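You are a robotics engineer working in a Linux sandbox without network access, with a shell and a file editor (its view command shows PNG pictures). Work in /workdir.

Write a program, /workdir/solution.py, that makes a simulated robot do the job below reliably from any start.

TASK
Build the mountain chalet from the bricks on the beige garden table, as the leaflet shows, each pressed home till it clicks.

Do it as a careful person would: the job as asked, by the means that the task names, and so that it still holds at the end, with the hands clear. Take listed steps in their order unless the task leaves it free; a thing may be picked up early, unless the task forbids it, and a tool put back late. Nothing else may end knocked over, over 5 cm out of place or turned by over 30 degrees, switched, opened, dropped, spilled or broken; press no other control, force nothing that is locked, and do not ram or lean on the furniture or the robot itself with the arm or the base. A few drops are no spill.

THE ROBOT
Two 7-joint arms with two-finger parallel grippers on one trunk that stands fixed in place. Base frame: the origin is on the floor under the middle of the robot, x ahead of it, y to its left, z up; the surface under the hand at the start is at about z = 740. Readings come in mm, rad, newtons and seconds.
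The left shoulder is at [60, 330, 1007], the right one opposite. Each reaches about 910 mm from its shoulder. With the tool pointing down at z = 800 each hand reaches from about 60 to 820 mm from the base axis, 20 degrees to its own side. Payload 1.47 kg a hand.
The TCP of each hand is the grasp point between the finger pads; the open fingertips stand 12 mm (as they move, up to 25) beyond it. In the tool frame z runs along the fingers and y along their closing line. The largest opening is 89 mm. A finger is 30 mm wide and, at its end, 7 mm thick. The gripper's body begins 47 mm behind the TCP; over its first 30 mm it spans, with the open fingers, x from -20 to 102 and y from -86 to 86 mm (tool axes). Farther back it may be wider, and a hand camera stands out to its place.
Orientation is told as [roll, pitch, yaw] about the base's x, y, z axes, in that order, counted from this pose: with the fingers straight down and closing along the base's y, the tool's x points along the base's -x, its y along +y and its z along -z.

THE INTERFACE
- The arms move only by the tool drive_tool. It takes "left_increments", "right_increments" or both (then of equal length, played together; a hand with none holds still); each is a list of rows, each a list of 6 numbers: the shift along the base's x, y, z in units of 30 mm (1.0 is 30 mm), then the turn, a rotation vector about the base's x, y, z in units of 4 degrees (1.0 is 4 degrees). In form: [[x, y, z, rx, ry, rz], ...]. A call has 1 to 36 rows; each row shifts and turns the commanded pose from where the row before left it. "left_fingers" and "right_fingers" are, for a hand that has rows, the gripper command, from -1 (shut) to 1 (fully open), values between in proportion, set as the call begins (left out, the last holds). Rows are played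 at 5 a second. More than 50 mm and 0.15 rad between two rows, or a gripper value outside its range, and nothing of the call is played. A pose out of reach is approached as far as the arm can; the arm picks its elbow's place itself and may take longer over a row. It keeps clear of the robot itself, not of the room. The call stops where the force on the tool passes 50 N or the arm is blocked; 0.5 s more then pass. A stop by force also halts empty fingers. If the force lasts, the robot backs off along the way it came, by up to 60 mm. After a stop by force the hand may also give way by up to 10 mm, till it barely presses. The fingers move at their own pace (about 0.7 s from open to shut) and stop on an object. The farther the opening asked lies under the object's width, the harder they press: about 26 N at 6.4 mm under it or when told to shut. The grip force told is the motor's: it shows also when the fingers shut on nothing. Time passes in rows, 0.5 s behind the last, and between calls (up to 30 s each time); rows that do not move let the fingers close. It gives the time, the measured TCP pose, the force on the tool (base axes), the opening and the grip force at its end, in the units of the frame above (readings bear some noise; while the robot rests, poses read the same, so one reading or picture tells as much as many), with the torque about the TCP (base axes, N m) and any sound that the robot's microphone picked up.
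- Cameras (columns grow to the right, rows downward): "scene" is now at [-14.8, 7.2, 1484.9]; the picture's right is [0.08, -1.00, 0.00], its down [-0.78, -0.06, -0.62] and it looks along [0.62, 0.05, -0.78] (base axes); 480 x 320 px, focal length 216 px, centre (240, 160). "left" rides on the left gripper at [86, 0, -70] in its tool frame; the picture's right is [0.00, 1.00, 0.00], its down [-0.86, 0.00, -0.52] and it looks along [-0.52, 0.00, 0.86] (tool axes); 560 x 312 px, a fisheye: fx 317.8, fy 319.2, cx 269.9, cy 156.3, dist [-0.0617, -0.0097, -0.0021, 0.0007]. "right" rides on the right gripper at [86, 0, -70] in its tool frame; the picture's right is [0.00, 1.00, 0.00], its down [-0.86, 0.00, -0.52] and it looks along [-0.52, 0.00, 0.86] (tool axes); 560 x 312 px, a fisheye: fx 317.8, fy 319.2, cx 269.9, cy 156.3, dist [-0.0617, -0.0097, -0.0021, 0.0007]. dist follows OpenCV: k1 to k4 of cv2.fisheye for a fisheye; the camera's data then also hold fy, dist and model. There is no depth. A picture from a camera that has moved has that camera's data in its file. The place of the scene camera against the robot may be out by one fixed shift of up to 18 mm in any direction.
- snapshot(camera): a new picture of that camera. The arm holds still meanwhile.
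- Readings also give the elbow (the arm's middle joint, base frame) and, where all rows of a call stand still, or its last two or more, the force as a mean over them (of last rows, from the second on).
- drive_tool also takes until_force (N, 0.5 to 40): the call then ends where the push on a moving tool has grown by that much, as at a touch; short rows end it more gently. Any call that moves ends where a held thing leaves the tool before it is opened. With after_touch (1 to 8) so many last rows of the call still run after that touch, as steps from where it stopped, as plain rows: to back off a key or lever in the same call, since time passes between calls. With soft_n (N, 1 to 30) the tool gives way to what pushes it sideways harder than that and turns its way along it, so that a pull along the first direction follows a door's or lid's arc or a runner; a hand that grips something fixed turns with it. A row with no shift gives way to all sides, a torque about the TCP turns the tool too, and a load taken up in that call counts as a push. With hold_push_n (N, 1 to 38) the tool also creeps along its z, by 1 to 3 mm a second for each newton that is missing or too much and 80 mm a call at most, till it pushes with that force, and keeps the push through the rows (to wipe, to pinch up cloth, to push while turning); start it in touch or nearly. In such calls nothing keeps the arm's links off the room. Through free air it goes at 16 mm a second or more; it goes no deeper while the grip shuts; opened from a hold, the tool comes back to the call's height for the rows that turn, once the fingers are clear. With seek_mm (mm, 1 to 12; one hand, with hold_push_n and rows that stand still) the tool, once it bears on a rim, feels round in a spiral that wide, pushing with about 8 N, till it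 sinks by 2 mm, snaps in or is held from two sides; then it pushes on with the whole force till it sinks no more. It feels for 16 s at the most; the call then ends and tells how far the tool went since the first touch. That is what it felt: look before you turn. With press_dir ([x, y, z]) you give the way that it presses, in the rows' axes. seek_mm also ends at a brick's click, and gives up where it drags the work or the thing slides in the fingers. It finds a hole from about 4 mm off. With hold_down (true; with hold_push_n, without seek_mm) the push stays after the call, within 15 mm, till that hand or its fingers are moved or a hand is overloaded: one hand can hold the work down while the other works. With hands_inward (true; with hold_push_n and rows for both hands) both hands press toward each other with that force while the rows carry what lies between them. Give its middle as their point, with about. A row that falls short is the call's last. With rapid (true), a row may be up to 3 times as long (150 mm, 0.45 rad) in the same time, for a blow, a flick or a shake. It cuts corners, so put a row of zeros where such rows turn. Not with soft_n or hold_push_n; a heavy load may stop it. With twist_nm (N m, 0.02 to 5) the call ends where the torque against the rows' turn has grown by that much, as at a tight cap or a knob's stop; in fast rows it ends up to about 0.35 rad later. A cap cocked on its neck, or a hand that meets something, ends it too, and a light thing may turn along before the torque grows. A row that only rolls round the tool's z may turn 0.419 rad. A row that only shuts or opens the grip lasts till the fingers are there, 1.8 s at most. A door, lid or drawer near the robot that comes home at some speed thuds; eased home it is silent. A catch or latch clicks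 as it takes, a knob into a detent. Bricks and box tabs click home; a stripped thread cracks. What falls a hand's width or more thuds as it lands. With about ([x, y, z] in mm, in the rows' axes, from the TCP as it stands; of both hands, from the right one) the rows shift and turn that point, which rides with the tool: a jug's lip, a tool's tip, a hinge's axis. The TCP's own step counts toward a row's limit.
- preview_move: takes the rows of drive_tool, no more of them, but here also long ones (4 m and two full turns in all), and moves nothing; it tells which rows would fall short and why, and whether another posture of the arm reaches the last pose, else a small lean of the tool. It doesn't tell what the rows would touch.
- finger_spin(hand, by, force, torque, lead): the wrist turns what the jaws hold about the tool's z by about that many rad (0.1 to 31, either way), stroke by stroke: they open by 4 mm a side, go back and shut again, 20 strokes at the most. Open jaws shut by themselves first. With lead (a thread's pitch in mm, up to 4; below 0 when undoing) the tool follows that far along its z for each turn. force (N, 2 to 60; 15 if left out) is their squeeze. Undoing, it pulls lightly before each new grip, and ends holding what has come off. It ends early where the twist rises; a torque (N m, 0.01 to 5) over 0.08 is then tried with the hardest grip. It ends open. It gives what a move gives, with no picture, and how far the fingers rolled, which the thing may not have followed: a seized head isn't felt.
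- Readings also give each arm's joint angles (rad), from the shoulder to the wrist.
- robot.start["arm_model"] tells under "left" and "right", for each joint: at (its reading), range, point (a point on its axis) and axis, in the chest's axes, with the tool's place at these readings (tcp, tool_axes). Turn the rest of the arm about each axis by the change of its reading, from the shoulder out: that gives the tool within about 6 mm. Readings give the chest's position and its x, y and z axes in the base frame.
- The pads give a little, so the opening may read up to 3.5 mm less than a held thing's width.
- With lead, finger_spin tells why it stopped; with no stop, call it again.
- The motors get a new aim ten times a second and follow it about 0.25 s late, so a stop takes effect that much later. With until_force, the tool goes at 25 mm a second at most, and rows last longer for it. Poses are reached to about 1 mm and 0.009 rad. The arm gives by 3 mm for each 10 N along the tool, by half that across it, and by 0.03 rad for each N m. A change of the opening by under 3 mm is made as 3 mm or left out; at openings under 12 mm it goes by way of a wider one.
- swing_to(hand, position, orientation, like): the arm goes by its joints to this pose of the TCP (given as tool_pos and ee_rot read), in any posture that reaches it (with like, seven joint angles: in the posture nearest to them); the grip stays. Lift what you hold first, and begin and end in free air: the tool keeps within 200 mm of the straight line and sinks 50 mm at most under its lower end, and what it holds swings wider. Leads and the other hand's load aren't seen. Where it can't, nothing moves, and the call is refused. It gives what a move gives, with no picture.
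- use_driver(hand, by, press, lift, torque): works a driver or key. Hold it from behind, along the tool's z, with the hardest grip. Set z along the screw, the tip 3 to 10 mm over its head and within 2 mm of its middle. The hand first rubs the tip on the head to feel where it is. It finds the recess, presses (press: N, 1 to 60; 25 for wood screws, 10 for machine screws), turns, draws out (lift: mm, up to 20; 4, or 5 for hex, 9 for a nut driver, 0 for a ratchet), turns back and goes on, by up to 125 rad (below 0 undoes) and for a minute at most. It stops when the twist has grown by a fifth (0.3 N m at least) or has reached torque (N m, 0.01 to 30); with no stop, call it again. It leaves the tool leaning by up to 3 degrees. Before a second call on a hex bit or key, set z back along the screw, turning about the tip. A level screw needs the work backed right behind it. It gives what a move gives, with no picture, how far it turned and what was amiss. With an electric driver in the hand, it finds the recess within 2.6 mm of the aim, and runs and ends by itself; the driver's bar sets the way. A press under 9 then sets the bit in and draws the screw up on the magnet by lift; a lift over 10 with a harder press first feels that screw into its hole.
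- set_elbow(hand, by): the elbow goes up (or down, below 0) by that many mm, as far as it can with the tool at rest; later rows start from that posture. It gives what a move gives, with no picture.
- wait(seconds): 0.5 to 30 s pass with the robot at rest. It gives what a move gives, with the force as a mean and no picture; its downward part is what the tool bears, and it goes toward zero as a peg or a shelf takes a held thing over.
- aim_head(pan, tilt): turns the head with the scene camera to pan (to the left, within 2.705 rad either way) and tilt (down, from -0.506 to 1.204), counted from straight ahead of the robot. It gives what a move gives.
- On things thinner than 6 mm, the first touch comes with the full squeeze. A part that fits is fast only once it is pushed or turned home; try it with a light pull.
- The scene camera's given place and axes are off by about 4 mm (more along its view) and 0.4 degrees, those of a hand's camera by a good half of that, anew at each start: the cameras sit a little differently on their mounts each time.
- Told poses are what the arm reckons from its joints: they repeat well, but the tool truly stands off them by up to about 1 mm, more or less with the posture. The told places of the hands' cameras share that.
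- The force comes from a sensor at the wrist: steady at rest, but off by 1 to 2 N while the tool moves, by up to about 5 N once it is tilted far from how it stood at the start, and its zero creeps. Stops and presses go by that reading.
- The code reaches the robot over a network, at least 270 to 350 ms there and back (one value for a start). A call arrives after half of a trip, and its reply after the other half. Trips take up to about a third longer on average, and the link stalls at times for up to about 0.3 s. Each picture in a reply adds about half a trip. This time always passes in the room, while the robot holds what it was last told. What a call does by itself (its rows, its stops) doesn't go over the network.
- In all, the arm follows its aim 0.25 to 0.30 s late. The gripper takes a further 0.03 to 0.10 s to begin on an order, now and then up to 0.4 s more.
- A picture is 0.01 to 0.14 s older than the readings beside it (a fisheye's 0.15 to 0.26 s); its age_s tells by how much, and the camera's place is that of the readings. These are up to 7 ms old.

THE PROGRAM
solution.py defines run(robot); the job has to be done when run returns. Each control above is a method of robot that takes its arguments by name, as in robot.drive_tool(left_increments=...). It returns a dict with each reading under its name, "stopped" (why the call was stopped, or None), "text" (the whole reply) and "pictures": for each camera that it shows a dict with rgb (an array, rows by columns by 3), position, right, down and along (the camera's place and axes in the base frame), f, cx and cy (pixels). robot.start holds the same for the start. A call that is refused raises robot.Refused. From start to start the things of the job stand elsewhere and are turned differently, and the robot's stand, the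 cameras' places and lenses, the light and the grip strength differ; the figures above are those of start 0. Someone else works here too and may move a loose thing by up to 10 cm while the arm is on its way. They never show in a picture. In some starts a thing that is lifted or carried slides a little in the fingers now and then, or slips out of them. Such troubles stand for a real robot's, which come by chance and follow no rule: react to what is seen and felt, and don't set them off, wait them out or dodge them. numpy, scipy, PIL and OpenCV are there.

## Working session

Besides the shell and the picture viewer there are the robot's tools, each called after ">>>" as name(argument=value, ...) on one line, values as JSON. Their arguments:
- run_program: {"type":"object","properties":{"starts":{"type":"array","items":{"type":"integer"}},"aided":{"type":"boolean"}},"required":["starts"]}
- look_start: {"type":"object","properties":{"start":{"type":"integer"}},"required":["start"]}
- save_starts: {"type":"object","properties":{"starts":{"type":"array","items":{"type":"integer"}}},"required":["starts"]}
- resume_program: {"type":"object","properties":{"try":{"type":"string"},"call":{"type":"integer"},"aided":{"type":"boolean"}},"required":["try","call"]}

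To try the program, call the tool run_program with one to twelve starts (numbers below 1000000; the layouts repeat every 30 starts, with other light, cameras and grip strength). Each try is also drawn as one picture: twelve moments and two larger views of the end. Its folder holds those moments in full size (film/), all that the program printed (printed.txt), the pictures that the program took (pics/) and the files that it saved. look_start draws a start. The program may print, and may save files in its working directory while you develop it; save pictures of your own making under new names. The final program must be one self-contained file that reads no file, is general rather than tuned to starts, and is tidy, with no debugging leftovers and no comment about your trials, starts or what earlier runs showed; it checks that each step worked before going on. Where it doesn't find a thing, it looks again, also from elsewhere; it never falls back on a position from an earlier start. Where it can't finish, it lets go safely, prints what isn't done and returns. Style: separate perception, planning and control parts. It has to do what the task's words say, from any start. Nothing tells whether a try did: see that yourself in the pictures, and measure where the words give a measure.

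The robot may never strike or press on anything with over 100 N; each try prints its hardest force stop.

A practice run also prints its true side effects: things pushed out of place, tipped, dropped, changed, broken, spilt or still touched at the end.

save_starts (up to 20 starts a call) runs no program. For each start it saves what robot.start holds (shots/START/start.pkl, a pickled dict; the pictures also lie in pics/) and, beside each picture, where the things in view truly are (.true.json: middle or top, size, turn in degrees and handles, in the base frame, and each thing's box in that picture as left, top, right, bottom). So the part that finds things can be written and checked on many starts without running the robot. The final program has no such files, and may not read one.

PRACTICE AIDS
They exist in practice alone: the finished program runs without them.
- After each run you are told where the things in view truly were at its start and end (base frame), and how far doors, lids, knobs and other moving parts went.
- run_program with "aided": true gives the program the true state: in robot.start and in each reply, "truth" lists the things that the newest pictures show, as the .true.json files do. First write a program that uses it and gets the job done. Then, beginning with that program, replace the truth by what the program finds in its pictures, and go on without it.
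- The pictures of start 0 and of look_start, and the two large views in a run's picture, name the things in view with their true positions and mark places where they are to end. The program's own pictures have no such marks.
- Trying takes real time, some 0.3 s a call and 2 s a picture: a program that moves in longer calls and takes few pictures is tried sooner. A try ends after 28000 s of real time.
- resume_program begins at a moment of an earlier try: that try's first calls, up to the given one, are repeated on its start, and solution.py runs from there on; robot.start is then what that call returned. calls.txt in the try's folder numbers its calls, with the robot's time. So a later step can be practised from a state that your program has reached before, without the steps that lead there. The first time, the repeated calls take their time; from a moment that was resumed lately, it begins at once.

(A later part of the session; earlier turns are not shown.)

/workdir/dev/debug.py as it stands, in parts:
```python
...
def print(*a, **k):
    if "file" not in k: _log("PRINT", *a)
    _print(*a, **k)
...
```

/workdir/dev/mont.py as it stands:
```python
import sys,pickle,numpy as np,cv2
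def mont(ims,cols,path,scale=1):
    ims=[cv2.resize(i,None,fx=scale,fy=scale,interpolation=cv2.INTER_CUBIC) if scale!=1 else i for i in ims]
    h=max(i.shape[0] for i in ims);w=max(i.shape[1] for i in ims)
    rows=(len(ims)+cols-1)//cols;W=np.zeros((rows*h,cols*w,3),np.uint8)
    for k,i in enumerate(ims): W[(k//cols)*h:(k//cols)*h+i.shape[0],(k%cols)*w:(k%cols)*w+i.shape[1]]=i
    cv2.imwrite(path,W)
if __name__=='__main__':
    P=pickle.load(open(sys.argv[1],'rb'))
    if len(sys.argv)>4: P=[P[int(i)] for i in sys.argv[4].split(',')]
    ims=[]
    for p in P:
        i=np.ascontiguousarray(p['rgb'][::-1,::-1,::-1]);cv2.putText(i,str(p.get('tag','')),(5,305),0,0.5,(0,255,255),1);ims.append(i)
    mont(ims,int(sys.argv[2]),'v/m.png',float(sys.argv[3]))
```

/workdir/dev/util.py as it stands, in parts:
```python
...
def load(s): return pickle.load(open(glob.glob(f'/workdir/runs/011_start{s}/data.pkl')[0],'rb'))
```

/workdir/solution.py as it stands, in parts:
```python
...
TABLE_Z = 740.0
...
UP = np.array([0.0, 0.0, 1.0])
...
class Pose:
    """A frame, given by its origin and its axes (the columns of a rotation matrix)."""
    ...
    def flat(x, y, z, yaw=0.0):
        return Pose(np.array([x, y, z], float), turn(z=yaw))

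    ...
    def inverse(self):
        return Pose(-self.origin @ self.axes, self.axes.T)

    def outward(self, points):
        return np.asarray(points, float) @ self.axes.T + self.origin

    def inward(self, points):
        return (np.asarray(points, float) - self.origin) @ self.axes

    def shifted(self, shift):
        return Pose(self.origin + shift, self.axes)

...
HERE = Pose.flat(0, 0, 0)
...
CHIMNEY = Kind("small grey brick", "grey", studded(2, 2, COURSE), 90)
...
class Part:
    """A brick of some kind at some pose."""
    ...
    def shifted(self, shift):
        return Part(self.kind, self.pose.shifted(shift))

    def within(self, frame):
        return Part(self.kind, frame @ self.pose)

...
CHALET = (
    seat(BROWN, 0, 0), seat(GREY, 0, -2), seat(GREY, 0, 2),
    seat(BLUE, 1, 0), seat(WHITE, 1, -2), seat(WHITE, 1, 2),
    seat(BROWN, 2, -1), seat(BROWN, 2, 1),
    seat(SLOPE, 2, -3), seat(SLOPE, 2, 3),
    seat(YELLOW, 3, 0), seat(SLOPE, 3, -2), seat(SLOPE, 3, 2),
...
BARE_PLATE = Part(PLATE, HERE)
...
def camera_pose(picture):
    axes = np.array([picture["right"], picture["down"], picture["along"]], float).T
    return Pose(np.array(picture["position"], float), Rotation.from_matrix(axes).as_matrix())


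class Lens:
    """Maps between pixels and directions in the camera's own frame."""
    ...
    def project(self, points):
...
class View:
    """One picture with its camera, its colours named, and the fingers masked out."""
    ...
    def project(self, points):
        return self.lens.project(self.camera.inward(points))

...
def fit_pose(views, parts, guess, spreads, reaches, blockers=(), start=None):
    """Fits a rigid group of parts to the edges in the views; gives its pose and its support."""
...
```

>>> run_program(starts=[149,150,151,152,153,154,155,156,157,158,159,160])

```text
start 149: the program ran to its end; ended at 1023 s after 490 calls; force stops 0; side effects: none; picture: runs/024_start149/film.png
truly, at the start (base frame, mm): green base plate middle [698.0, -24.0, 745.0], turned 66.0 degrees; grey two-by-three brick middle [669.0, 349.0, 752.0], turned 81.0 degrees; brown two-by-three brick middle [727.0, -217.0, 752.0], turned -60.0 degrees; grey two-by-three brick middle [656.0, 156.0, 752.0], turned 163.0 degrees; white two-by-three brick middle [496.0, 550.0, 752.0], turned 64.0 degrees; blue two-by-three brick middle [732.0, -293.0, 752.0], turned -154.0 degrees; white two-by-three brick middle [511.0, 270.0, 752.0], turned 148.0 degrees; brown two-by-three brick middle [593.0, 369.0, 752.0], turned -3.0 degrees; brown two-by-three brick middle [589.0, -99.0, 752.0], turned -96.0 degrees; red two-by-three sloped brick middle [562.0, -16.0, 752.0], turned 5.0 degrees; red two-by-three sloped brick middle [605.0, 498.0, 752.0], turned 16.0 degrees; yellow two-by-three brick middle [556.0, 88.0, 752.0], turned -107.0 degrees; red two-by-three sloped brick middle [717.0, 493.0, 752.0], turned -113.0 degrees; red two-by-three sloped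 brick middle [494.0, 373.0, 752.0], turned -178.0 degrees; red two-by-three sloped brick middle [733.0, -141.0, 752.0], turned 115.0 degrees; red two-by-three sloped brick middle [738.0, 252.0, 752.0], turned 34.0 degrees
truly, at the end (base frame, mm): green base plate middle [630.0, -23.0, 745.0], turned 65.0 degrees; red two-by-three sloped brick middle [631.0, -40.0, 835.0], turned -115.0 degrees; red two-by-three sloped brick middle [624.0, -55.0, 816.0], turned -115.0 degrees; yellow two-by-three brick middle [638.0, -26.0, 816.0], turned -25.0 degrees; red two-by-three sloped brick middle [645.0, -12.0, 835.0], turned 65.0 degrees; red two-by-three sloped brick middle [651.0, 3.0, 816.0], turned 65.0 degrees; red two-by-three sloped brick middle [617.0, -69.0, 797.0], turned -115.0 degrees; grey two-by-two brick middle [645.0, -29.0, 854.0], turned 155.0 degrees
grey brick: the fingers did not get round the brick
The chalet is built.

start 150: the program ran to its end; ended at 942 s after 475 calls; force stops 0; side effects: none; picture: runs/024_start150/film.png
truly, at the start (base frame, mm): green base plate middle [604.0, -111.0, 745.0], turned 97.0 degrees; grey two-by-three brick middle [581.0, 401.0, 752.0], turned 31.0 degrees; brown two-by-three brick middle [450.0, 43.0, 752.0], turned -89.0 degrees; grey two-by-three brick middle [525.0, 155.0, 752.0], turned 139.0 degrees; white two-by-three brick middle [555.0, 476.0, 752.0], turned -164.0 degrees; blue two-by-three brick middle [451.0, -311.0, 752.0], turned 43.0 degrees; white two-by-three brick middle [676.0, 196.0, 752.0], turned -126.0 degrees; brown two-by-three brick middle [692.0, 304.0, 752.0], turned 30.0 degrees; brown two-by-three brick middle [441.0, -239.0, 752.0],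 turned 164.0 degrees; red two-by-three sloped brick middle [725.0, -265.0, 752.0], turned 173.0 degrees; red two-by-three sloped brick middle [628.0, 330.0, 752.0], turned -166.0 degrees; yellow two-by-three brick middle [456.0, -146.0, 752.0], turned 154.0 degrees; red two-by-three sloped brick middle [472.0, 289.0, 752.0], turned -69.0 degrees; red two-by-three sloped brick middle [809.0, 322.0, 752.0], turned -143.0 degrees; red two-by-three sloped brick middle [544.0, 51.0, 752.0], turned 79.0 degrees; red two-by-three sloped brick middle [633.0, 109.0, 752.0], turned 158.0 degrees
truly, at the end (base frame, mm): green base plate middle [604.0, -113.0, 745.0], turned 97.0 degrees; grey two-by-three brick middle [616.0, -143.0, 758.0], turned 7.0 degrees; grey two-by-three brick middle [609.0, -80.0, 758.0], turned 7.0 degrees; white two-by-three brick middle [616.0, -143.0, 777.0], turned -173.0 degrees; blue two-by-three brick middle [612.0, -112.0, 777.0], turned -173.0 degrees; white two-by-three brick middle [609.0, -80.0, 777.0], turned 7.0 degrees; brown two-by-three brick middle [612.0, -112.0, 758.0], turned -173.0 degrees; red two-by-three sloped brick middle [611.0, -96.0, 835.0], turned 97.0 degrees; red two-by-three sloped brick middle [616.0, -143.0, 816.0], turned -83.0 degrees; red two-by-three sloped brick middle [614.0, -128.0, 835.0], turned -83.0 degrees; red two-by-three sloped brick middle [607.0, -64.0, 797.0], turned 97.0 degrees; red two-by-three sloped brick middle [609.0, -80.0, 816.0], turned 97.0 degrees; grey two-by-two brick middle [621.0, -111.0, 854.0], turned -83.0 degrees
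The chalet is built.

start 151: the program ran to its end; ended at 946 s after 480 calls; force stops 0; side effects: none; picture: runs/024_start151/film.png
truly, at the start (base frame, mm): green base plate middle [553.0, -91.0, 745.0], turned -103.0 degrees; grey two-by-three brick middle [675.0, -83.0, 752.0], turned 78.0 degrees; brown two-by-three brick middle [537.0, -444.0, 752.0], turned -14.0 degrees; grey two-by-three brick middle [643.0, 330.0, 752.0], turned -145.0 degrees; white two-by-three brick middle [685.0, 259.0, 752.0], turned -35.0 degrees; blue two-by-three brick middle [671.0, -3.0, 752.0], turned -119.0 degrees; white two-by-three brick middle [645.0, 126.0, 752.0], turned -98.0 degrees; brown two-by-three brick middle [601.0, 205.0, 752.0], turned -53.0 degrees; brown two-by-three brick middle [710.0, -251.0, 752.0], turned -57.0 degrees; red two-by-three sloped brick middle [570.0, -205.0, 752.0], turned 81.0 degrees; red two-by-three sloped brick middle [541.0, 49.0, 752.0], turned -91.0 degrees; yellow two-by-three brick middle [646.0, -445.0, 752.0], turned -82.0 degrees; red two-by-three sloped brick middle [586.0, 131.0, 752.0], turned -5.0 degrees; red two-by-three sloped brick middle [477.0, 254.0, 752.0], turned 165.0 degrees; red two-by-three sloped brick middle [757.0, -139.0, 752.0], turned -112.0 degrees; red two-by-three sloped brick middle [768.0, 252.0, 752.0], turned -147.0 degrees
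truly, at the end (base frame, mm): green base plate middle [552.0, -90.0, 745.0], turned -105.0 degrees; red two-by-three sloped brick middle [572.0, -45.0, 796.0], turned 75.0 degrees; red two-by-three sloped brick middle [548.0, -138.0, 797.0], turned -105.0 degrees; yellow two-by-three brick middle [560.0, -92.0, 816.0], turned -14.0 degrees; red two-by-three sloped brick middle [568.0, -61.0, 816.0], turned 75.0 degrees; red two-by-three sloped brick middle [552.0, -123.0, 816.0], turned -105.0 degrees; red two-by-three sloped brick middle [556.0, -107.0, 835.0], turned -105.0 degrees; red two-by-three sloped brick middle [564.0, -76.0, 835.0], turned 76.0 degrees; grey two-by-two brick middle [568.0, -94.0, 854.0], turned -14.0 degrees
brown brick: the brick has slipped out of the fingers
grey brick: the brick has slipped out of the fingers
grey brick: the fingers did not get round the brick
The chalet is built.

start 152: the program ran to its end; ended at 890 s after 454 calls; force stops 0; side effects: none; picture: runs/024_start152/film.png
truly, at the start (base frame, mm): green base plate middle [639.0, -41.0, 745.0], turned 100.0 degrees; grey two-by-three brick middle [457.0, 361.0, 752.0], turned -152.0 degrees; brown two-by-three brick middle [770.0, -258.0, 752.0], turned 52.0 degrees; grey two-by-three brick middle [472.0, 59.0, 752.0], turned 63.0 degrees; white two-by-three brick middle [784.0, 332.0, 752.0], turned 33.0 degrees; blue two-by-three brick middle [485.0, -361.0, 752.0], turned -7.0 degrees; white two-by-three brick middle [565.0, 231.0, 752.0], turned -86.0 degrees; brown two-by-three brick middle [602.0, 134.0, 752.0], turned -119.0 degrees; brown two-by-three brick middle [618.0, -218.0, 752.0], turned -174.0 degrees; red two-by-three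 sloped brick middle [511.0, -49.0, 752.0], turned -145.0 degrees; red two-by-three sloped brick middle [473.0, 152.0, 752.0], turned -134.0 degrees; yellow two-by-three brick middle [470.0, -260.0, 752.0], turned -101.0 degrees; red two-by-three sloped brick middle [539.0, 312.0, 752.0], turned 69.0 degrees; red two-by-three sloped brick middle [606.0, 401.0, 752.0], turned 23.0 degrees; red two-by-three sloped brick middle [595.0, -291.0, 752.0], turned -180.0 degrees; red two-by-three sloped brick middle [692.0, 289.0, 752.0], turned 128.0 degrees
truly, at the end (base frame, mm): green base plate middle [634.0, -38.0, 745.0], turned 102.0 degrees; grey two-by-three brick middle [649.0, -68.0, 758.0], turned -168.0 degrees; brown two-by-three brick middle [646.0, -52.0, 797.0], turned -168.0 degrees; grey two-by-three brick middle [636.0, -5.0, 758.0], turned 12.0 degrees; white two-by-three brick middle [649.0, -67.0, 777.0], turned 12.0 degrees; blue two-by-three brick middle [642.0, -36.0, 777.0], turned 12.0 degrees; white two-by-three brick middle [636.0, -5.0, 777.0], turned -168.0 degrees; brown two-by-three brick middle [642.0, -36.0, 758.0], turned -168.0 degrees; brown two-by-three brick middle [639.0, -20.0, 797.0], turned 12.0 degrees; red two-by-three sloped brick middle [633.0, 11.0, 797.0], turned 102.0 degrees; red two-by-three sloped brick middle [652.0, -83.0, 797.0], turned -78.0 degrees; yellow two-by-three brick middle [642.0, -36.0, 816.0], turned 12.0 degrees; red two-by-three sloped brick middle [639.0, -20.0, 835.0], turned 102.0 degrees; red two-by-three sloped brick middle [646.0, -52.0, 835.0], turned -78.0 degrees; red two-by-three sloped brick middle [636.0, -5.0, 816.0], turned 102.0 degrees; red two-by-three sloped brick middle [649.0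, -67.0, 816.0], turned -78.0 degrees
The chalet is built.

start 153: the program ran to its end; ended at 1014 s after 489 calls; force stops 0; side effects: none; picture: runs/024_start153/film.png
truly, at the start (base frame, mm): green base plate middle [505.0, -211.0, 745.0], turned -126.0 degrees; grey two-by-three brick middle [720.0, -92.0, 752.0], turned 70.0 degrees; brown two-by-three brick middle [459.0, -432.0, 752.0], turned 52.0 degrees; grey two-by-three brick middle [621.0, -79.0, 752.0], turned 72.0 degrees; white two-by-three brick middle [780.0, 340.0, 752.0], turned 40.0 degrees; blue two-by-three brick middle [727.0, -306.0, 752.0], turned 119.0 degrees; white two-by-three brick middle [471.0, 65.0, 752.0], turned 8.0 degrees; brown two-by-three brick middle [655.0, 275.0, 752.0], turned 170.0 degrees; brown two-by-three brick middle [653.0, -294.0, 752.0], turned 89.0 degrees; red two-by-three sloped brick middle [789.0, -314.0, 752.0], turned 7.0 degrees; red two-by-three sloped brick middle [658.0, 404.0, 752.0], turned -65.0 degrees; yellow two-by-three brick middle [663.0, -174.0, 752.0], turned -129.0 degrees; red two-by-three sloped brick middle [561.0, 293.0, 752.0], turned 29.0 degrees; red two-by-three sloped brick middle [534.0, 199.0, 752.0], turned -73.0 degrees; red two-by-three sloped brick middle [476.0, -341.0, 752.0], turned -173.0 degrees; red two-by-three sloped brick middle [494.0, -74.0, 752.0], turned -12.0 degrees
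truly, at the end (base frame, mm): green base plate middle [511.0, -210.0, 745.0], turned -130.0 degrees; grey two-by-three brick middle [497.0, -239.0, 758.0], turned 140.0 degrees; brown two-by-three brick middle [528.0, -202.0, 797.0], turned -40.0 degrees; grey two-by-three brick middle [538.0, -190.0, 758.0], turned -40.0 degrees; white two-by-three brick middle [497.0, -239.0, 777.0], turned 140.0 degrees; blue two-by-three brick middle [518.0, -215.0, 777.0], turned 140.0 degrees; white two-by-three brick middle [538.0, -190.0, 777.0], turned 140.0 degrees; brown two-by-three brick middle [507.0, -227.0, 797.0], turned 140.0 degrees; brown two-by-three brick middle [518.0, -215.0, 758.0], turned 140.0 degrees; red two-by-three sloped brick middle [497.0, -239.0, 816.0], turned -130.0 degrees; red two-by-three sloped brick middle [508.0, -227.0, 835.0], turned -130.0 degrees; yellow two-by-three brick middle [518.0, -215.0, 816.0], turned -40.0 degrees; red two-by-three sloped brick middle [528.0, -202.0, 835.0], turned 50.0 degrees; red two-by-three sloped brick middle [538.0, -190.0, 816.0], turned 50.0 degrees; red two-by-three sloped brick middle [548.0, -178.0, 797.0], turned 50.0 degrees; red two-by-three sloped brick middle [487.0, -252.0, 797.0], turned -130.0 degrees
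The chalet is built.

start 154: the program ran to its end; ended at 985 s after 470 calls; force stops 0; side effects: none; picture: runs/024_start154/film.png
truly, at the start (base frame, mm): green base plate middle [522.0, -9.0, 745.0], turned -157.0 degrees; grey two-by-three brick middle [491.0, 137.0, 752.0], turned -119.0 degrees; brown two-by-three brick middle [703.0, -204.0, 752.0], turned 110.0 degrees; grey two-by-three brick middle [524.0, 219.0, 752.0], turned 177.0 degrees; white two-by-three brick middle [667.0, 269.0, 752.0], turned 122.0 degrees; blue two-by-three brick middle [561.0, -354.0, 752.0], turned -85.0 degrees; white two-by-three brick middle [454.0, 279.0, 752.0], turned -7.0 degrees; brown two-by-three brick middle [588.0, 149.0, 752.0], turned -128.0 degrees; brown two-by-three brick middle [605.0, -176.0, 752.0], turned -121.0 degrees; red two-by-three sloped brick middle [726.0, -50.0, 752.0], turned 16.0 degrees; red two-by-three sloped brick middle [728.0, 76.0, 752.0], turned -29.0 degrees; yellow two-by-three brick middle [508.0, -235.0, 752.0], turned 177.0 degrees; red two-by-three sloped brick middle [791.0, 357.0, 752.0], turned -11.0 degrees; red two-by-three sloped brick middle [477.0, 347.0, 752.0], turned 41.0 degrees; red two-by-three sloped brick middle [440.0, -140.0, 752.0], turned 63.0 degrees; red two-by-three sloped brick middle [654.0, 384.0, 752.0], turned -104.0 degrees
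truly, at the end (base frame, mm): green base plate middle [519.0, -11.0, 745.0], turned -158.0 degrees; grey two-by-three brick middle [552.0, -7.0, 758.0], turned 112.0 degrees; brown two-by-three brick middle [507.0, -25.0, 797.0], turned 112.0 degrees; grey two-by-three brick middle [492.0, -31.0, 758.0], turned -68.0 degrees; white two-by-three brick middle [492.0, -31.0, 777.0], turned 112.0 degrees; blue two-by-three brick middle [522.0, -19.0, 777.0], turned -68.0 degrees; white two-by-three brick middle [552.0, -7.0, 777.0], turned -68.0 degrees; brown two-by-three brick middle [522.0, -19.0, 758.0], turned -68.0 degrees; brown two-by-three brick middle [537.0, -13.0, 797.0], turned -68.0 degrees; red two-by-three sloped brick middle [493.0, -31.0, 816.0], turned -157.0 degrees; red two-by-three sloped brick middle [537.0, -13.0, 835.0], turned 22.0 degrees; yellow two-by-three brick middle [522.0, -19.0, 816.0], turned 112.0 degrees; red two-by-three sloped brick middle [507.0, -25.0, 835.0], turned -157.0 degrees; red two-by-three sloped brick middle [478.0, -37.0, 797.0], turned -158.0 degrees; red two-by-three sloped brick middle [566.0, 0.0, 796.0], turned 22.0 degrees; red two-by-three sloped brick middle [552.0, -7.0, 816.0], turned 22.0 degrees
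red sloped brick: the brick has slipped out of the fingers
red sloped brick: the brick has slipped out of the fingers
The chalet is built.

start 155: the program ran to its end; ended at 782 s after 422 calls; force stops 0; side effects: none; picture: runs/024_start155/film.png
truly, at the start (base frame, mm): green base plate middle [633.0, 57.0, 745.0], turned 160.0 degrees; grey two-by-three brick middle [579.0, 474.0, 752.0], turned 72.0 degrees; brown two-by-three brick middle [619.0, -117.0, 752.0], turned 172.0 degrees; grey two-by-three brick middle [700.0, 505.0, 752.0], turned 149.0 degrees; white two-by-three brick middle [808.0, 317.0, 752.0], turned 95.0 degrees; blue two-by-three brick middle [435.0, -45.0, 752.0], turned 27.0 degrees; white two-by-three brick middle [473.0, 217.0, 752.0], turned 145.0 degrees; brown two-by-three brick middle [713.0, 442.0, 752.0], turned -9.0 degrees; brown two-by-three brick middle [603.0, -193.0, 752.0], turned 124.0 degrees; red two-by-three sloped brick middle [482.0, 101.0, 752.0], turned -28.0 degrees; red two-by-three sloped brick middle [724.0, 270.0, 752.0], turned -85.0 degrees; yellow two-by-three brick middle [713.0, -161.0, 752.0], turned 177.0 degrees; red two-by-three sloped brick middle [623.0, 380.0, 752.0], turned 125.0 degrees; red two-by-three sloped brick middle [625.0, 267.0, 752.0], turned 75.0 degrees; red two-by-three sloped brick middle [452.0, -186.0, 752.0], turned 19.0 degrees; red two-by-three sloped brick middle [654.0, 174.0, 752.0], turned 157.0 degrees
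truly, at the end (base frame, mm): green base plate middle [633.0, 54.0, 745.0], turned 161.0 degrees; grey two-by-three brick middle [606.0, 72.0, 758.0], turned 71.0 degrees; brown two-by-three brick middle [636.0, 62.0, 758.0], turned 71.0 degrees; grey two-by-three brick middle [666.0, 52.0, 758.0], turned 71.0 degrees; white two-by-three brick middle [666.0, 52.0, 777.0], turned 71.0 degrees; blue two-by-three brick middle [636.0, 62.0, 777.0], turned 71.0 degrees; white two-by-three brick middle [606.0, 72.0, 777.0], turned 71.0 degrees; brown two-by-three brick middle [651.0, 57.0, 797.0], turned -109.0 degrees; brown two-by-three brick middle [621.0, 67.0, 797.0], turned 71.0 degrees; red two-by-three sloped brick middle [681.0, 47.0, 797.0], turned -19.0 degrees; red two-by-three sloped brick middle [666.0, 52.0, 816.0], turned -19.0 degrees; yellow two-by-three brick middle [636.0, 62.0, 816.0], turned 71.0 degrees; red two-by-three sloped brick middle [651.0, 57.0, 835.0], turned -19.0 degrees; red two-by-three sloped brick middle [606.0, 72.0, 816.0], turned 161.0 degrees; red two-by-three sloped brick middle [621.0, 67.0, 835.0], turned 161.0 degrees; red two-by-three sloped brick middle [591.0, 78.0, 797.0], turned 161.0 degrees
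The chalet is built.

start 156: the program ran to its end; ended at 1053 s after 511 calls; force stops 0; side effects: none; picture: runs/024_start156/film.png
truly, at the start (base frame, mm): green base plate middle [695.0, 4.0, 745.0], turned 58.0 degrees; grey two-by-three brick middle [816.0, 295.0, 752.0], turned 9.0 degrees; brown two-by-three brick middle [545.0, 91.0, 752.0], turned -66.0 degrees; grey two-by-three brick middle [742.0, 257.0, 752.0], turned 173.0 degrees; white two-by-three brick middle [565.0, 298.0, 752.0], turned -93.0 degrees; blue two-by-three brick middle [750.0, -175.0, 752.0], turned -115.0 degrees; white two-by-three brick middle [496.0, 279.0, 752.0], turned -123.0 degrees; brown two-by-three brick middle [811.0, 357.0, 752.0], turned -147.0 degrees; brown two-by-three brick middle [624.0, -245.0, 752.0], turned -139.0 degrees; red two-by-three sloped brick middle [523.0, -237.0, 752.0], turned 52.0 degrees; red two-by-three sloped brick middle [667.0, 270.0, 752.0], turned -156.0 degrees; yellow two-by-three brick middle [527.0, -114.0, 752.0], turned -114.0 degrees; red two-by-three sloped brick middle [780.0, 456.0, 752.0], turned 118.0 degrees; red two-by-three sloped brick middle [663.0, 149.0, 752.0], turned -95.0 degrees; red two-by-three sloped brick middle [618.0, -120.0, 752.0], turned -53.0 degrees; red two-by-three sloped brick middle [628.0, 432.0, 752.0], turned 160.0 degrees
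truly, at the end (base frame, mm): green base plate middle [644.0, 32.0, 745.0], turned 60.0 degrees; red two-by-three sloped brick middle [635.0, 1.0, 816.0], turned -120.0 degrees; red two-by-three sloped brick middle [667.0, 56.0, 816.0], turned 60.0 degrees; red two-by-three sloped brick middle [643.0, 15.0, 835.0], turned -120.0 degrees; red two-by-three sloped brick middle [675.0, 70.0, 797.0], turned 60.0 degrees; red two-by-three sloped brick middle [627.0, -13.0, 797.0], turned -120.0 degrees; red two-by-three sloped brick middle [659.0, 42.0, 835.0], turned 60.0 degrees; grey two-by-two brick middle [658.0, 24.0, 854.0], turned -30.0 degrees
white brick: the fingers did not get round the brick
red sloped brick: the brick has slipped out of the fingers
The chalet is built.

start 157: the program ran to its end; ended at 1100 s after 532 calls; force stops 0; side effects: none; picture: runs/024_start157/film.png
truly, at the start (base frame, mm): green base plate middle [719.0, 129.0, 745.0], turned -94.0 degrees; grey two-by-three brick middle [618.0, 212.0, 752.0], turned 162.0 degrees; brown two-by-three brick middle [605.0, -110.0, 752.0], turned -94.0 degrees; grey two-by-three brick middle [638.0, 401.0, 752.0], turned 113.0 degrees; white two-by-three brick middle [763.0, 419.0, 752.0], turned -26.0 degrees; blue two-by-three brick middle [776.0, -7.0, 752.0], turned 136.0 degrees; white two-by-three brick middle [585.0, 1.0, 752.0], turned -165.0 degrees; brown two-by-three brick middle [669.0, 315.0, 752.0], turned -56.0 degrees; brown two-by-three brick middle [858.0, -273.0, 752.0], turned 39.0 degrees; red two-by-three sloped brick middle [688.0, -38.0, 752.0], turned -60.0 degrees; red two-by-three sloped brick middle [523.0, 214.0, 752.0], turned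 -24.0 degrees; yellow two-by-three brick middle [778.0, -83.0, 752.0], turned 16.0 degrees; red two-by-three sloped brick middle [740.0, 269.0, 752.0], turned -103.0 degrees; red two-by-three sloped brick middle [633.0, 520.0, 752.0], turned -11.0 degrees; red two-by-three sloped brick middle [605.0, -183.0, 752.0], turned 88.0 degrees; red two-by-three sloped brick middle [620.0, 72.0, 752.0], turned 87.0 degrees
truly, at the end (base frame, mm): green base plate middle [689.0, 138.0, 745.0], turned -91.0 degrees; red two-by-three sloped brick middle [697.0, 154.0, 835.0], turned 89.0 degrees; red two-by-three sloped brick middle [697.0, 170.0, 816.0], turned 89.0 degrees; red two-by-three sloped brick middle [696.0, 90.0, 797.0], turned -91.0 degrees; red two-by-three sloped brick middle [696.0, 106.0, 816.0], turned -91.0 degrees; red two-by-three sloped brick middle [696.0, 122.0, 835.0], turned -91.0 degrees; red two-by-three sloped brick middle [697.0, 186.0, 797.0], turned 89.0 degrees; grey two-by-two brick middle [705.0, 138.0, 854.0], turned -1.0 degrees
The chalet is built.

start 158: the program ran to its end; ended at 987 s after 480 calls; force stops 0; side effects: none; picture: runs/024_start158/film.png
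truly, at the start (base frame, mm): green base plate middle [518.0, -104.0, 745.0], turned 84.0 degrees; grey two-by-three brick middle [557.0, 248.0, 752.0], turned -99.0 degrees; brown two-by-three brick middle [661.0, -57.0, 752.0], turned -153.0 degrees; grey two-by-three brick middle [677.0, 337.0, 752.0], turned 139.0 degrees; white two-by-three brick middle [579.0, 478.0, 752.0], turned -27.0 degrees; blue two-by-three brick middle [753.0, -179.0, 752.0], turned 135.0 degrees; white two-by-three brick middle [612.0, 105.0, 752.0], turned -164.0 degrees; brown two-by-three brick middle [618.0, 28.0, 752.0], turned -83.0 degrees; brown two-by-three brick middle [612.0, -222.0, 752.0], turned -135.0 degrees; red two-by-three sloped brick middle [744.0, -8.0, 752.0], turned 172.0 degrees; red two-by-three sloped brick middle [739.0, 83.0, 752.0], turned -126.0 degrees; yellow two-by-three brick middle [507.0, -230.0, 752.0], turned -123.0 degrees; red two-by-three sloped brick middle [670.0, 264.0, 752.0], turned -45.0 degrees; red two-by-three sloped brick middle [543.0, 326.0, 752.0], turned 64.0 degrees; red two-by-three sloped brick middle [523.0, -367.0, 752.0], turned -126.0 degrees; red two-by-three sloped brick middle [770.0, 325.0, 752.0], turned -81.0 degrees
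truly, at the end (base frame, mm): green base plate middle [516.0, -101.0, 745.0], turned 83.0 degrees; red two-by-three sloped brick middle [526.0, -86.0, 835.0], turned 83.0 degrees; red two-by-three sloped brick middle [522.0, -118.0, 835.0], turned -97.0 degrees; red two-by-three sloped brick middle [518.0, -149.0, 797.0], turned -97.0 degrees; red two-by-three sloped brick middle [528.0, -70.0, 816.0], turned 83.0 degrees; red two-by-three sloped brick middle [530.0, -54.0, 797.0], turned 83.0 degrees; red two-by-three sloped brick middle [520.0, -133.0, 816.0], turned -97.0 degrees; grey two-by-two brick middle [532.0, -103.0, 854.0], turned -7.0 degrees
The chalet is built.

start 159: the program ran to its end; ended at 969 s after 477 calls; force stops 0; side effects: none; picture: runs/024_start159/film.png
truly, at the start (base frame, mm): green base plate middle [652.0, -95.0, 745.0], turned -101.0 degrees; grey two-by-three brick middle [601.0, 39.0, 752.0], turned 27.0 degrees; brown two-by-three brick middle [502.0, -234.0, 752.0], turned -135.0 degrees; grey two-by-three brick middle [536.0, 149.0, 752.0], turned -52.0 degrees; white two-by-three brick middle [509.0, 71.0, 752.0], turned -67.0 degrees; blue two-by-three brick middle [644.0, -389.0, 752.0], turned 9.0 degrees; white two-by-three brick middle [725.0, 161.0, 752.0], turned -70.0 degrees; brown two-by-three brick middle [445.0, 152.0, 752.0], turned -38.0 degrees; brown two-by-three brick middle [551.0, -484.0, 752.0], turned -72.0 degrees; red two-by-three sloped brick middle [567.0, -382.0, 752.0], turned 108.0 degrees; red two-by-three sloped brick middle [806.0, 283.0, 752.0], turned -129.0 degrees; yellow two-by-three brick middle [651.0, -267.0, 752.0], turned -33.0 degrees; red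 two-by-three sloped brick middle [590.0, 300.0, 752.0], turned 85.0 degrees; red two-by-three sloped brick middle [510.0, -72.0, 752.0], turned -178.0 degrees; red two-by-three sloped brick middle [490.0, -321.0, 752.0], turned 76.0 degrees; red two-by-three sloped brick middle [432.0, -3.0, 752.0], turned 35.0 degrees
truly, at the end (base frame, mm): green base plate middle [653.0, -93.0, 745.0], turned -105.0 degrees; red two-by-three sloped brick middle [653.0, -126.0, 816.0], turned -105.0 degrees; red two-by-three sloped brick middle [657.0, -111.0, 835.0], turned -105.0 degrees; red two-by-three sloped brick middle [666.0, -80.0, 835.0], turned 75.0 degrees; red two-by-three sloped brick middle [674.0, -49.0, 796.0], turned 75.0 degrees; red two-by-three sloped brick middle [670.0, -64.0, 816.0], turned 75.0 degrees; red two-by-three sloped brick middle [649.0, -141.0, 797.0], turned -105.0 degrees; grey two-by-two brick middle [669.0, -97.0, 854.0], turned 75.0 degrees
white brick: the brick has slipped out of the fingers
The chalet is built.

start 160: the program ran to its end; ended at 901 s after 444 calls; force stops 0; side effects: none; picture: runs/024_start160/film.png
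truly, at the start (base frame, mm): green base plate middle [634.0, 167.0, 745.0], turned 130.0 degrees; grey two-by-three brick middle [547.0, 295.0, 752.0], turned -36.0 degrees; brown two-by-three brick middle [509.0, 112.0, 752.0], turned -94.0 degrees; grey two-by-three brick middle [620.0, 354.0, 752.0], turned -159.0 degrees; white two-by-three brick middle [695.0, 531.0, 752.0], turned -161.0 degrees; blue two-by-three brick middle [599.0, -180.0, 752.0], turned 84.0 degrees; white two-by-three brick middle [431.0, 10.0, 752.0], turned 121.0 degrees; brown two-by-three brick middle [471.0, 316.0, 752.0], turned -61.0 degrees; brown two-by-three brick middle [690.0, -64.0, 752.0], turned -102.0 degrees; red two-by-three sloped brick middle [529.0, -46.0, 752.0], turned -120.0 degrees; red two-by-three sloped brick middle [625.0, 460.0, 752.0], turned -7.0 degrees; yellow two-by-three brick middle [608.0, 0.0, 752.0], turned -65.0 degrees; red two-by-three sloped brick middle [708.0, 408.0, 752.0], turned 158.0 degrees; red two-by-three sloped brick middle [527.0, 457.0, 752.0], turned 163.0 degrees; red two-by-three sloped brick middle [466.0, -129.0, 752.0], turned -87.0 degrees; red two-by-three sloped brick middle [549.0, 387.0, 752.0], turned 9.0 degrees
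truly, at the end (base frame, mm): green base plate middle [635.0, 173.0, 745.0], turned 133.0 degrees; red two-by-three sloped brick middle [673.0, 143.0, 796.0], turned -47.0 degrees; red two-by-three sloped brick middle [663.0, 155.0, 816.0], turned -47.0 degrees; red two-by-three sloped brick middle [619.0, 202.0, 816.0], turned 133.0 degrees; red two-by-three sloped brick middle [630.0, 190.0, 835.0], turned 133.0 degrees; red two-by-three sloped brick middle [652.0, 167.0, 835.0], turned -47.0 degrees; red two-by-three sloped brick middle [608.0, 213.0, 797.0], turned 133.0 degrees; grey two-by-two brick middle [647.0, 184.0, 854.0], turned -47.0 degrees
The chalet is built.
```

```bash
cd /workdir; ls runs/024_start149 runs/024_start149/film; ls runs/024_start149/pics | tail -4; python -c "
from PIL import Image;import glob
for f in sorted(glob.glob('/workdir/runs/024_start149/film/*'))[-3:]+['/workdir/runs/024_start149/film.png']:
    try: print(f,Image.open(f).size)
    except Exception as e: print(f)"
```

```text
runs/024_start149:
calls.txt
film
film.png
pics
printed.txt
solution.py

runs/024_start149/film:
00_0s.png
01_24s.png
02_91s.png
03_128s.png
04_191s.png
05_238s.png
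06_338s.png
07_417s.png
08_576s.png
09_714s.png
10_927s.png
11_1023s.png
525_right.json
525_right.png
538_right.json
538_right.png
/workdir/runs/024_start149/film/09_714s.png (640, 400)
/workdir/runs/024_start149/film/10_927s.png (640, 400)
/workdir/runs/024_start149/film/11_1023s.png (640, 400)
/workdir/runs/024_start149/film.png (1280, 1000)
```

View /workdir/runs/024_start154/film.png

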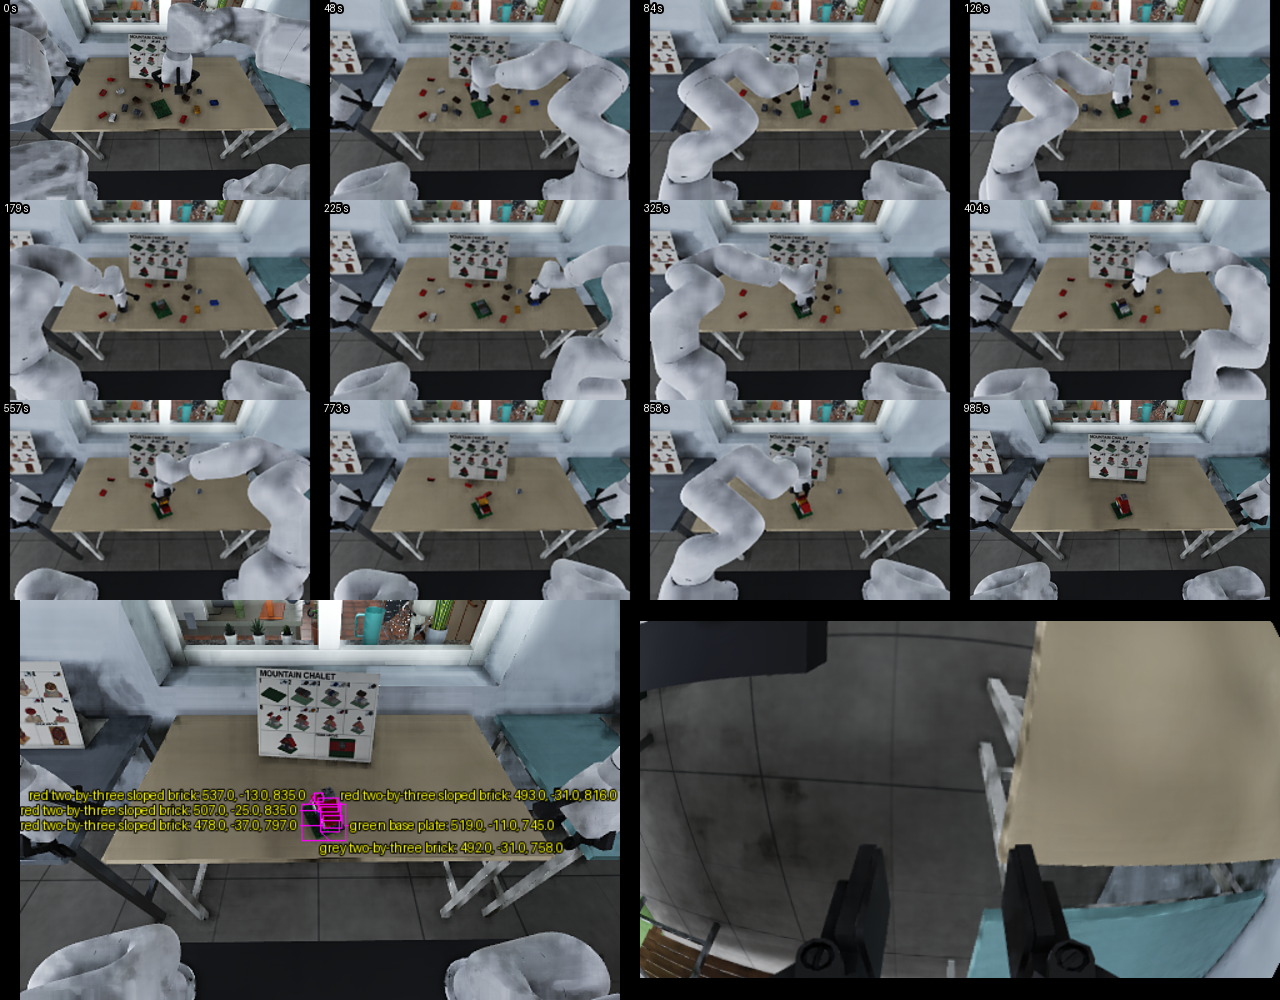

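```bash
cd /workdir && python - <<'E'
import glob,cv2,numpy as np,json
def tile(f,tag,w=320,h=178):
    im=cv2.imread(f)[::-1,::-1]; im=(255*np.clip(im/215,0,1)**0.75).astype(np.uint8)
    im=np.ascontiguousarray(cv2.resize(im[0:250,55:505],(w,h),interpolation=cv2.INTER_AREA)); cv2.putText(im,tag,(3,h-5),0,0.45,(0,255,255),1); return im
last=[];ends=[]
for s in range(149,161):
    fs=sorted(glob.glob(f'runs/024_start{s}/pics/*.png'),key=lambda f:int(f.split('/')[-1].split('_')[0]))
    last.append(tile(fs[-1],str(s)))
    e=cv2.imread(sorted(glob.glob(f'runs/024_start{s}/film/*.png'))[-1])[60:290,60:580]
    e=np.ascontiguousarray(cv2.resize(e,(426,188),interpolation=cv2.INTER_AREA)); cv2.putText(e,str(s),(3,183),0,0.45,(0,255,255),1); ends.append(e)
cv2.imwrite('v/last.png',np.vstack([np.hstack(last[i:i+4]) for i in (0,4,8)]))
cv2.imwrite('v/ends.png',np.vstack([np.hstack(ends[i:i+3]) for i in (0,3,6,9)]))
E
ls runs/024_start149/pics | wc -l
```

```text
182
```

View /workdir/v/last.png

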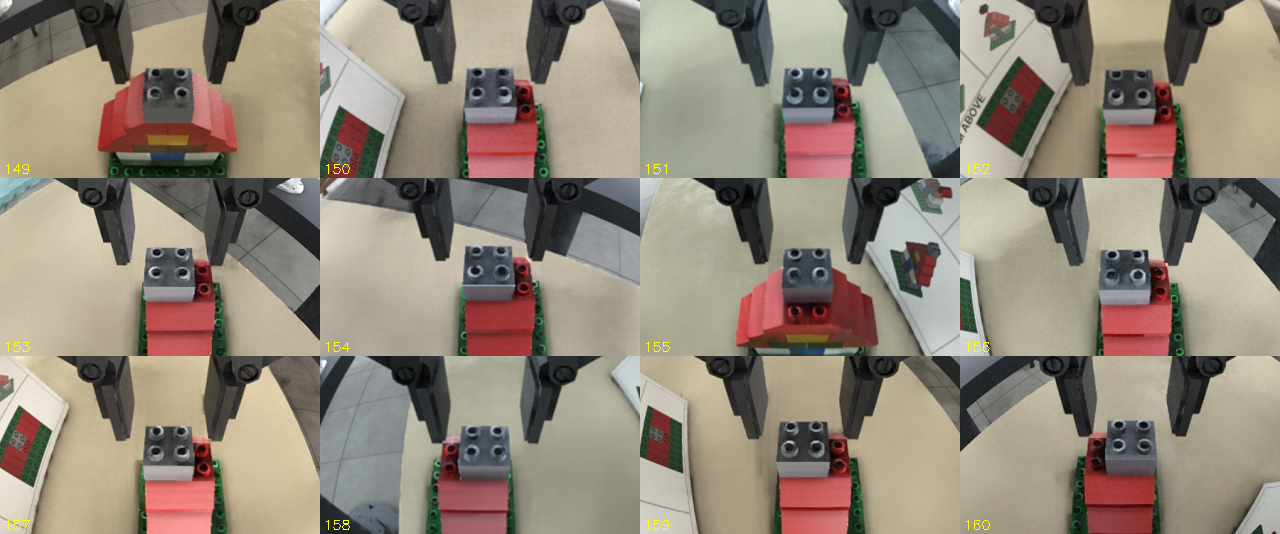

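View /workdir/v/ends.png

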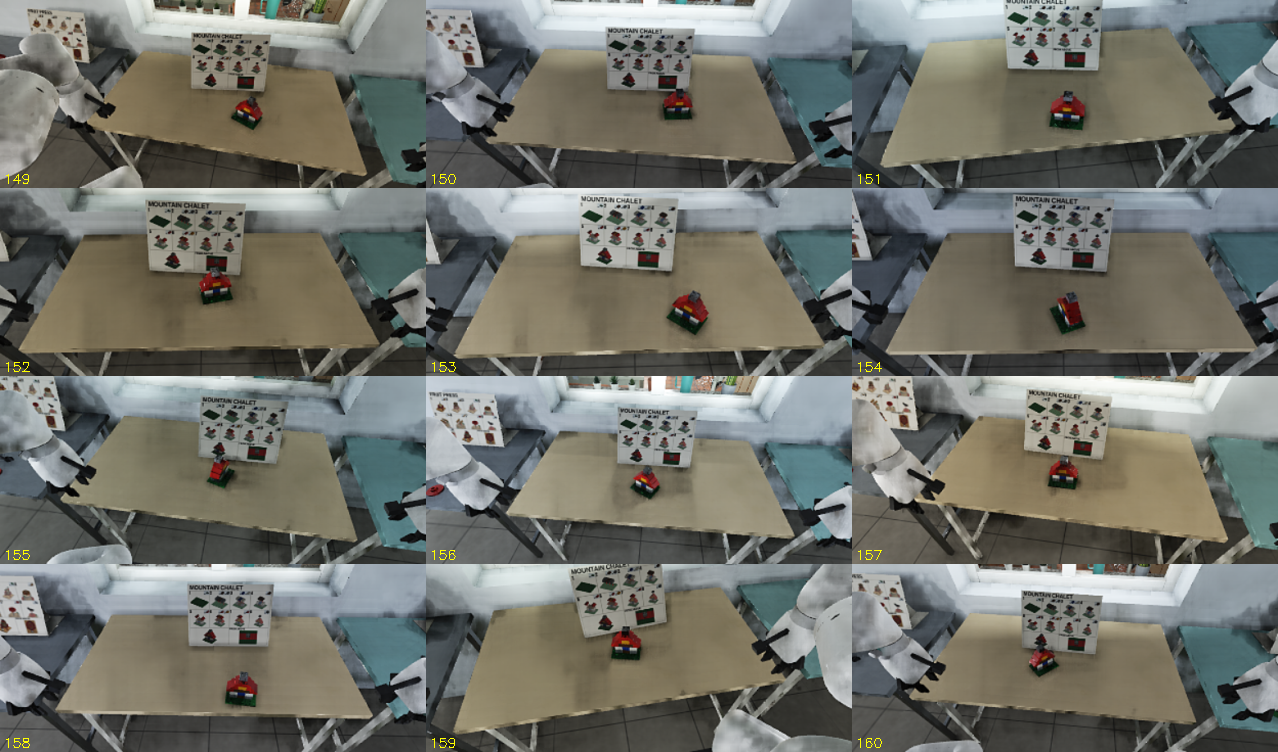

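```bash
cd /workdir/dev && cat > t52.py <<'E'
from util import *
plates={149:(630,-23,65),150:(604,-113,97),151:(552,-90,-105),152:(634,-38,102),153:(511,-210,-130),154:(519,-11,-158),155:(633,54,161),156:(644,32,60),157:(689,138,-91),158:(516,-101,83),159:(653,-93,-105),160:(635,173,133)}
mount=Pose(np.array([86,0,-70.]),Rotation.from_matrix(np.array([[0,1,0],[-0.857,0,-0.515],[-0.515,0,0.857]]).T).as_matrix())
def view_of(f,op):
    p=json.load(open(f[:-3]+'json')); p['rgb']=cv2.imread(f)[...,::-1]; cam=camera_pose(p)
    return View(p,Lens(p),cam,cam@mount.inverse(),op)
tiles=[]
for s,(x,y,yaw) in plates.items():
    fs=sorted(glob.glob(f'/workdir/runs/024_start{s}/pics/*.png'),key=lambda f:int(f.split('/')[-1].split('_')[0]))
    v=view_of(fs[-1],41.6); parts=[BARE_PLATE,*CHALET[:-1]]; seat_=CHALET[-1]; res=[]
    for a in (yaw,yaw+180):
        g=Pose.flat(x,y,TABLE_Z,a)
        for dz in (-4,0,4):
            pose=g.shifted(dz*UP)
            for r in ((4,3,2),(1.5,1,.8)): pose,sup=fit_pose([v],parts,pose,(5,5,5,.4,.4,3),r,[seat_.within(pose)])
            res.append((sup,pose))
    sup,site=max(res,key=lambda r:r[0]); place=site@seat_.pose
    fits=[fit_pose([v],[Part(CHIMNEY,HERE)],place,(.2,.2,4,.3,.3,.1),(2,1.2,.8),[p.within(site) for p in parts],np.array([0,0,h,0,0,0])) for h in (0,3,4)]
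    pose,s2=max(fits,key=lambda f:f[1]); print(s,f'site sup {sup:.2f} chimney above home {pose.origin[2]-place.origin[2]:.1f} sup {s2:.2f}')
    # the picture, late in the build, that shows the most of a long wall
    best=(0,None)
    for f in fs[len(fs)*4//10:]:
        p=json.load(open(f[:-3]+'json'))
        if 'dist' not in p: continue
        cam=camera_pose(p); e=site.inward(cam.origin); lens=v.lens
        wall=site.outward([(u,8+24*np.sign(e[1]),z) for u in (-48,48) for z in (6,45)]); q=lens.project(cam.inward(wall))
        if (cam.inward(wall)[:,2]>20).all() and (q>5).all() and (q<(555,270)).all():
            area=cv2.contourArea(cv2.convexHull(q.astype(np.float32)))*(abs(e[1]-8)>30)
            if area>best[0]: best=(area,f,q)
    if best[1]:
        H=cv2.getPerspectiveTransform(best[2].astype(np.float32),np.float32([(40,85),(40,25),(170,85),(170,25)]))
        t=cv2.warpPerspective(cv2.imread(best[1]),H,(210,110),flags=cv2.INTER_CUBIC); t=(255*np.clip(t/200,0,1)**.6).astype(np.uint8)
    else: t=np.zeros((110,210,3),np.uint8)
    cv2.putText(t,str(s),(2,106),0,.4,(0,255,255),1); tiles.append(t)
cv2.imwrite('/workdir/v/walls.png',np.vstack([np.hstack(tiles[i:i+4]) for i in (0,4,8)]))
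E
python t52.py; cd ..; md5sum solution.py runs/024_start149/solution.py runs/024_start160/solution.py
```

```text
149 site sup 0.71 chimney above home 0.1 sup 0.81
150 site sup 0.70 chimney above home -0.1 sup 0.79
151 site sup 0.61 chimney above home -0.1 sup 0.82
152 site sup 0.66 chimney above home 0.3 sup 0.81
153 site sup 0.76 chimney above home -0.2 sup 0.84
154 site sup 0.71 chimney above home -0.1 sup 0.81
155 site sup 0.60 chimney above home 0.2 sup 0.80
156 site sup 0.69 chimney above home -0.0 sup 0.86
157 site sup 0.73 chimney above home -0.3 sup 0.87
158 site sup 0.71 chimney above home -0.1 sup 0.77
159 site sup 0.72 chimney above home -0.2 sup 0.82
160 site sup 0.34 chimney above home -0.6 sup 0.29
e20c2b8e2a96960f0d225589738bfc36  solution.py
e20c2b8e2a96960f0d225589738bfc36  runs/024_start149/solution.py
e20c2b8e2a96960f0d225589738bfc36  runs/024_start160/solution.py
```

View /workdir/v/walls.png

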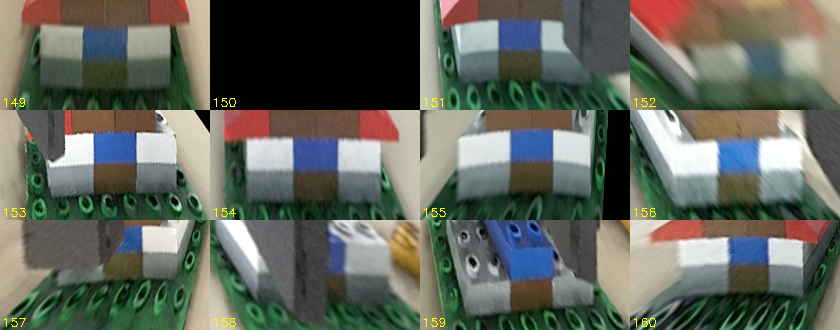

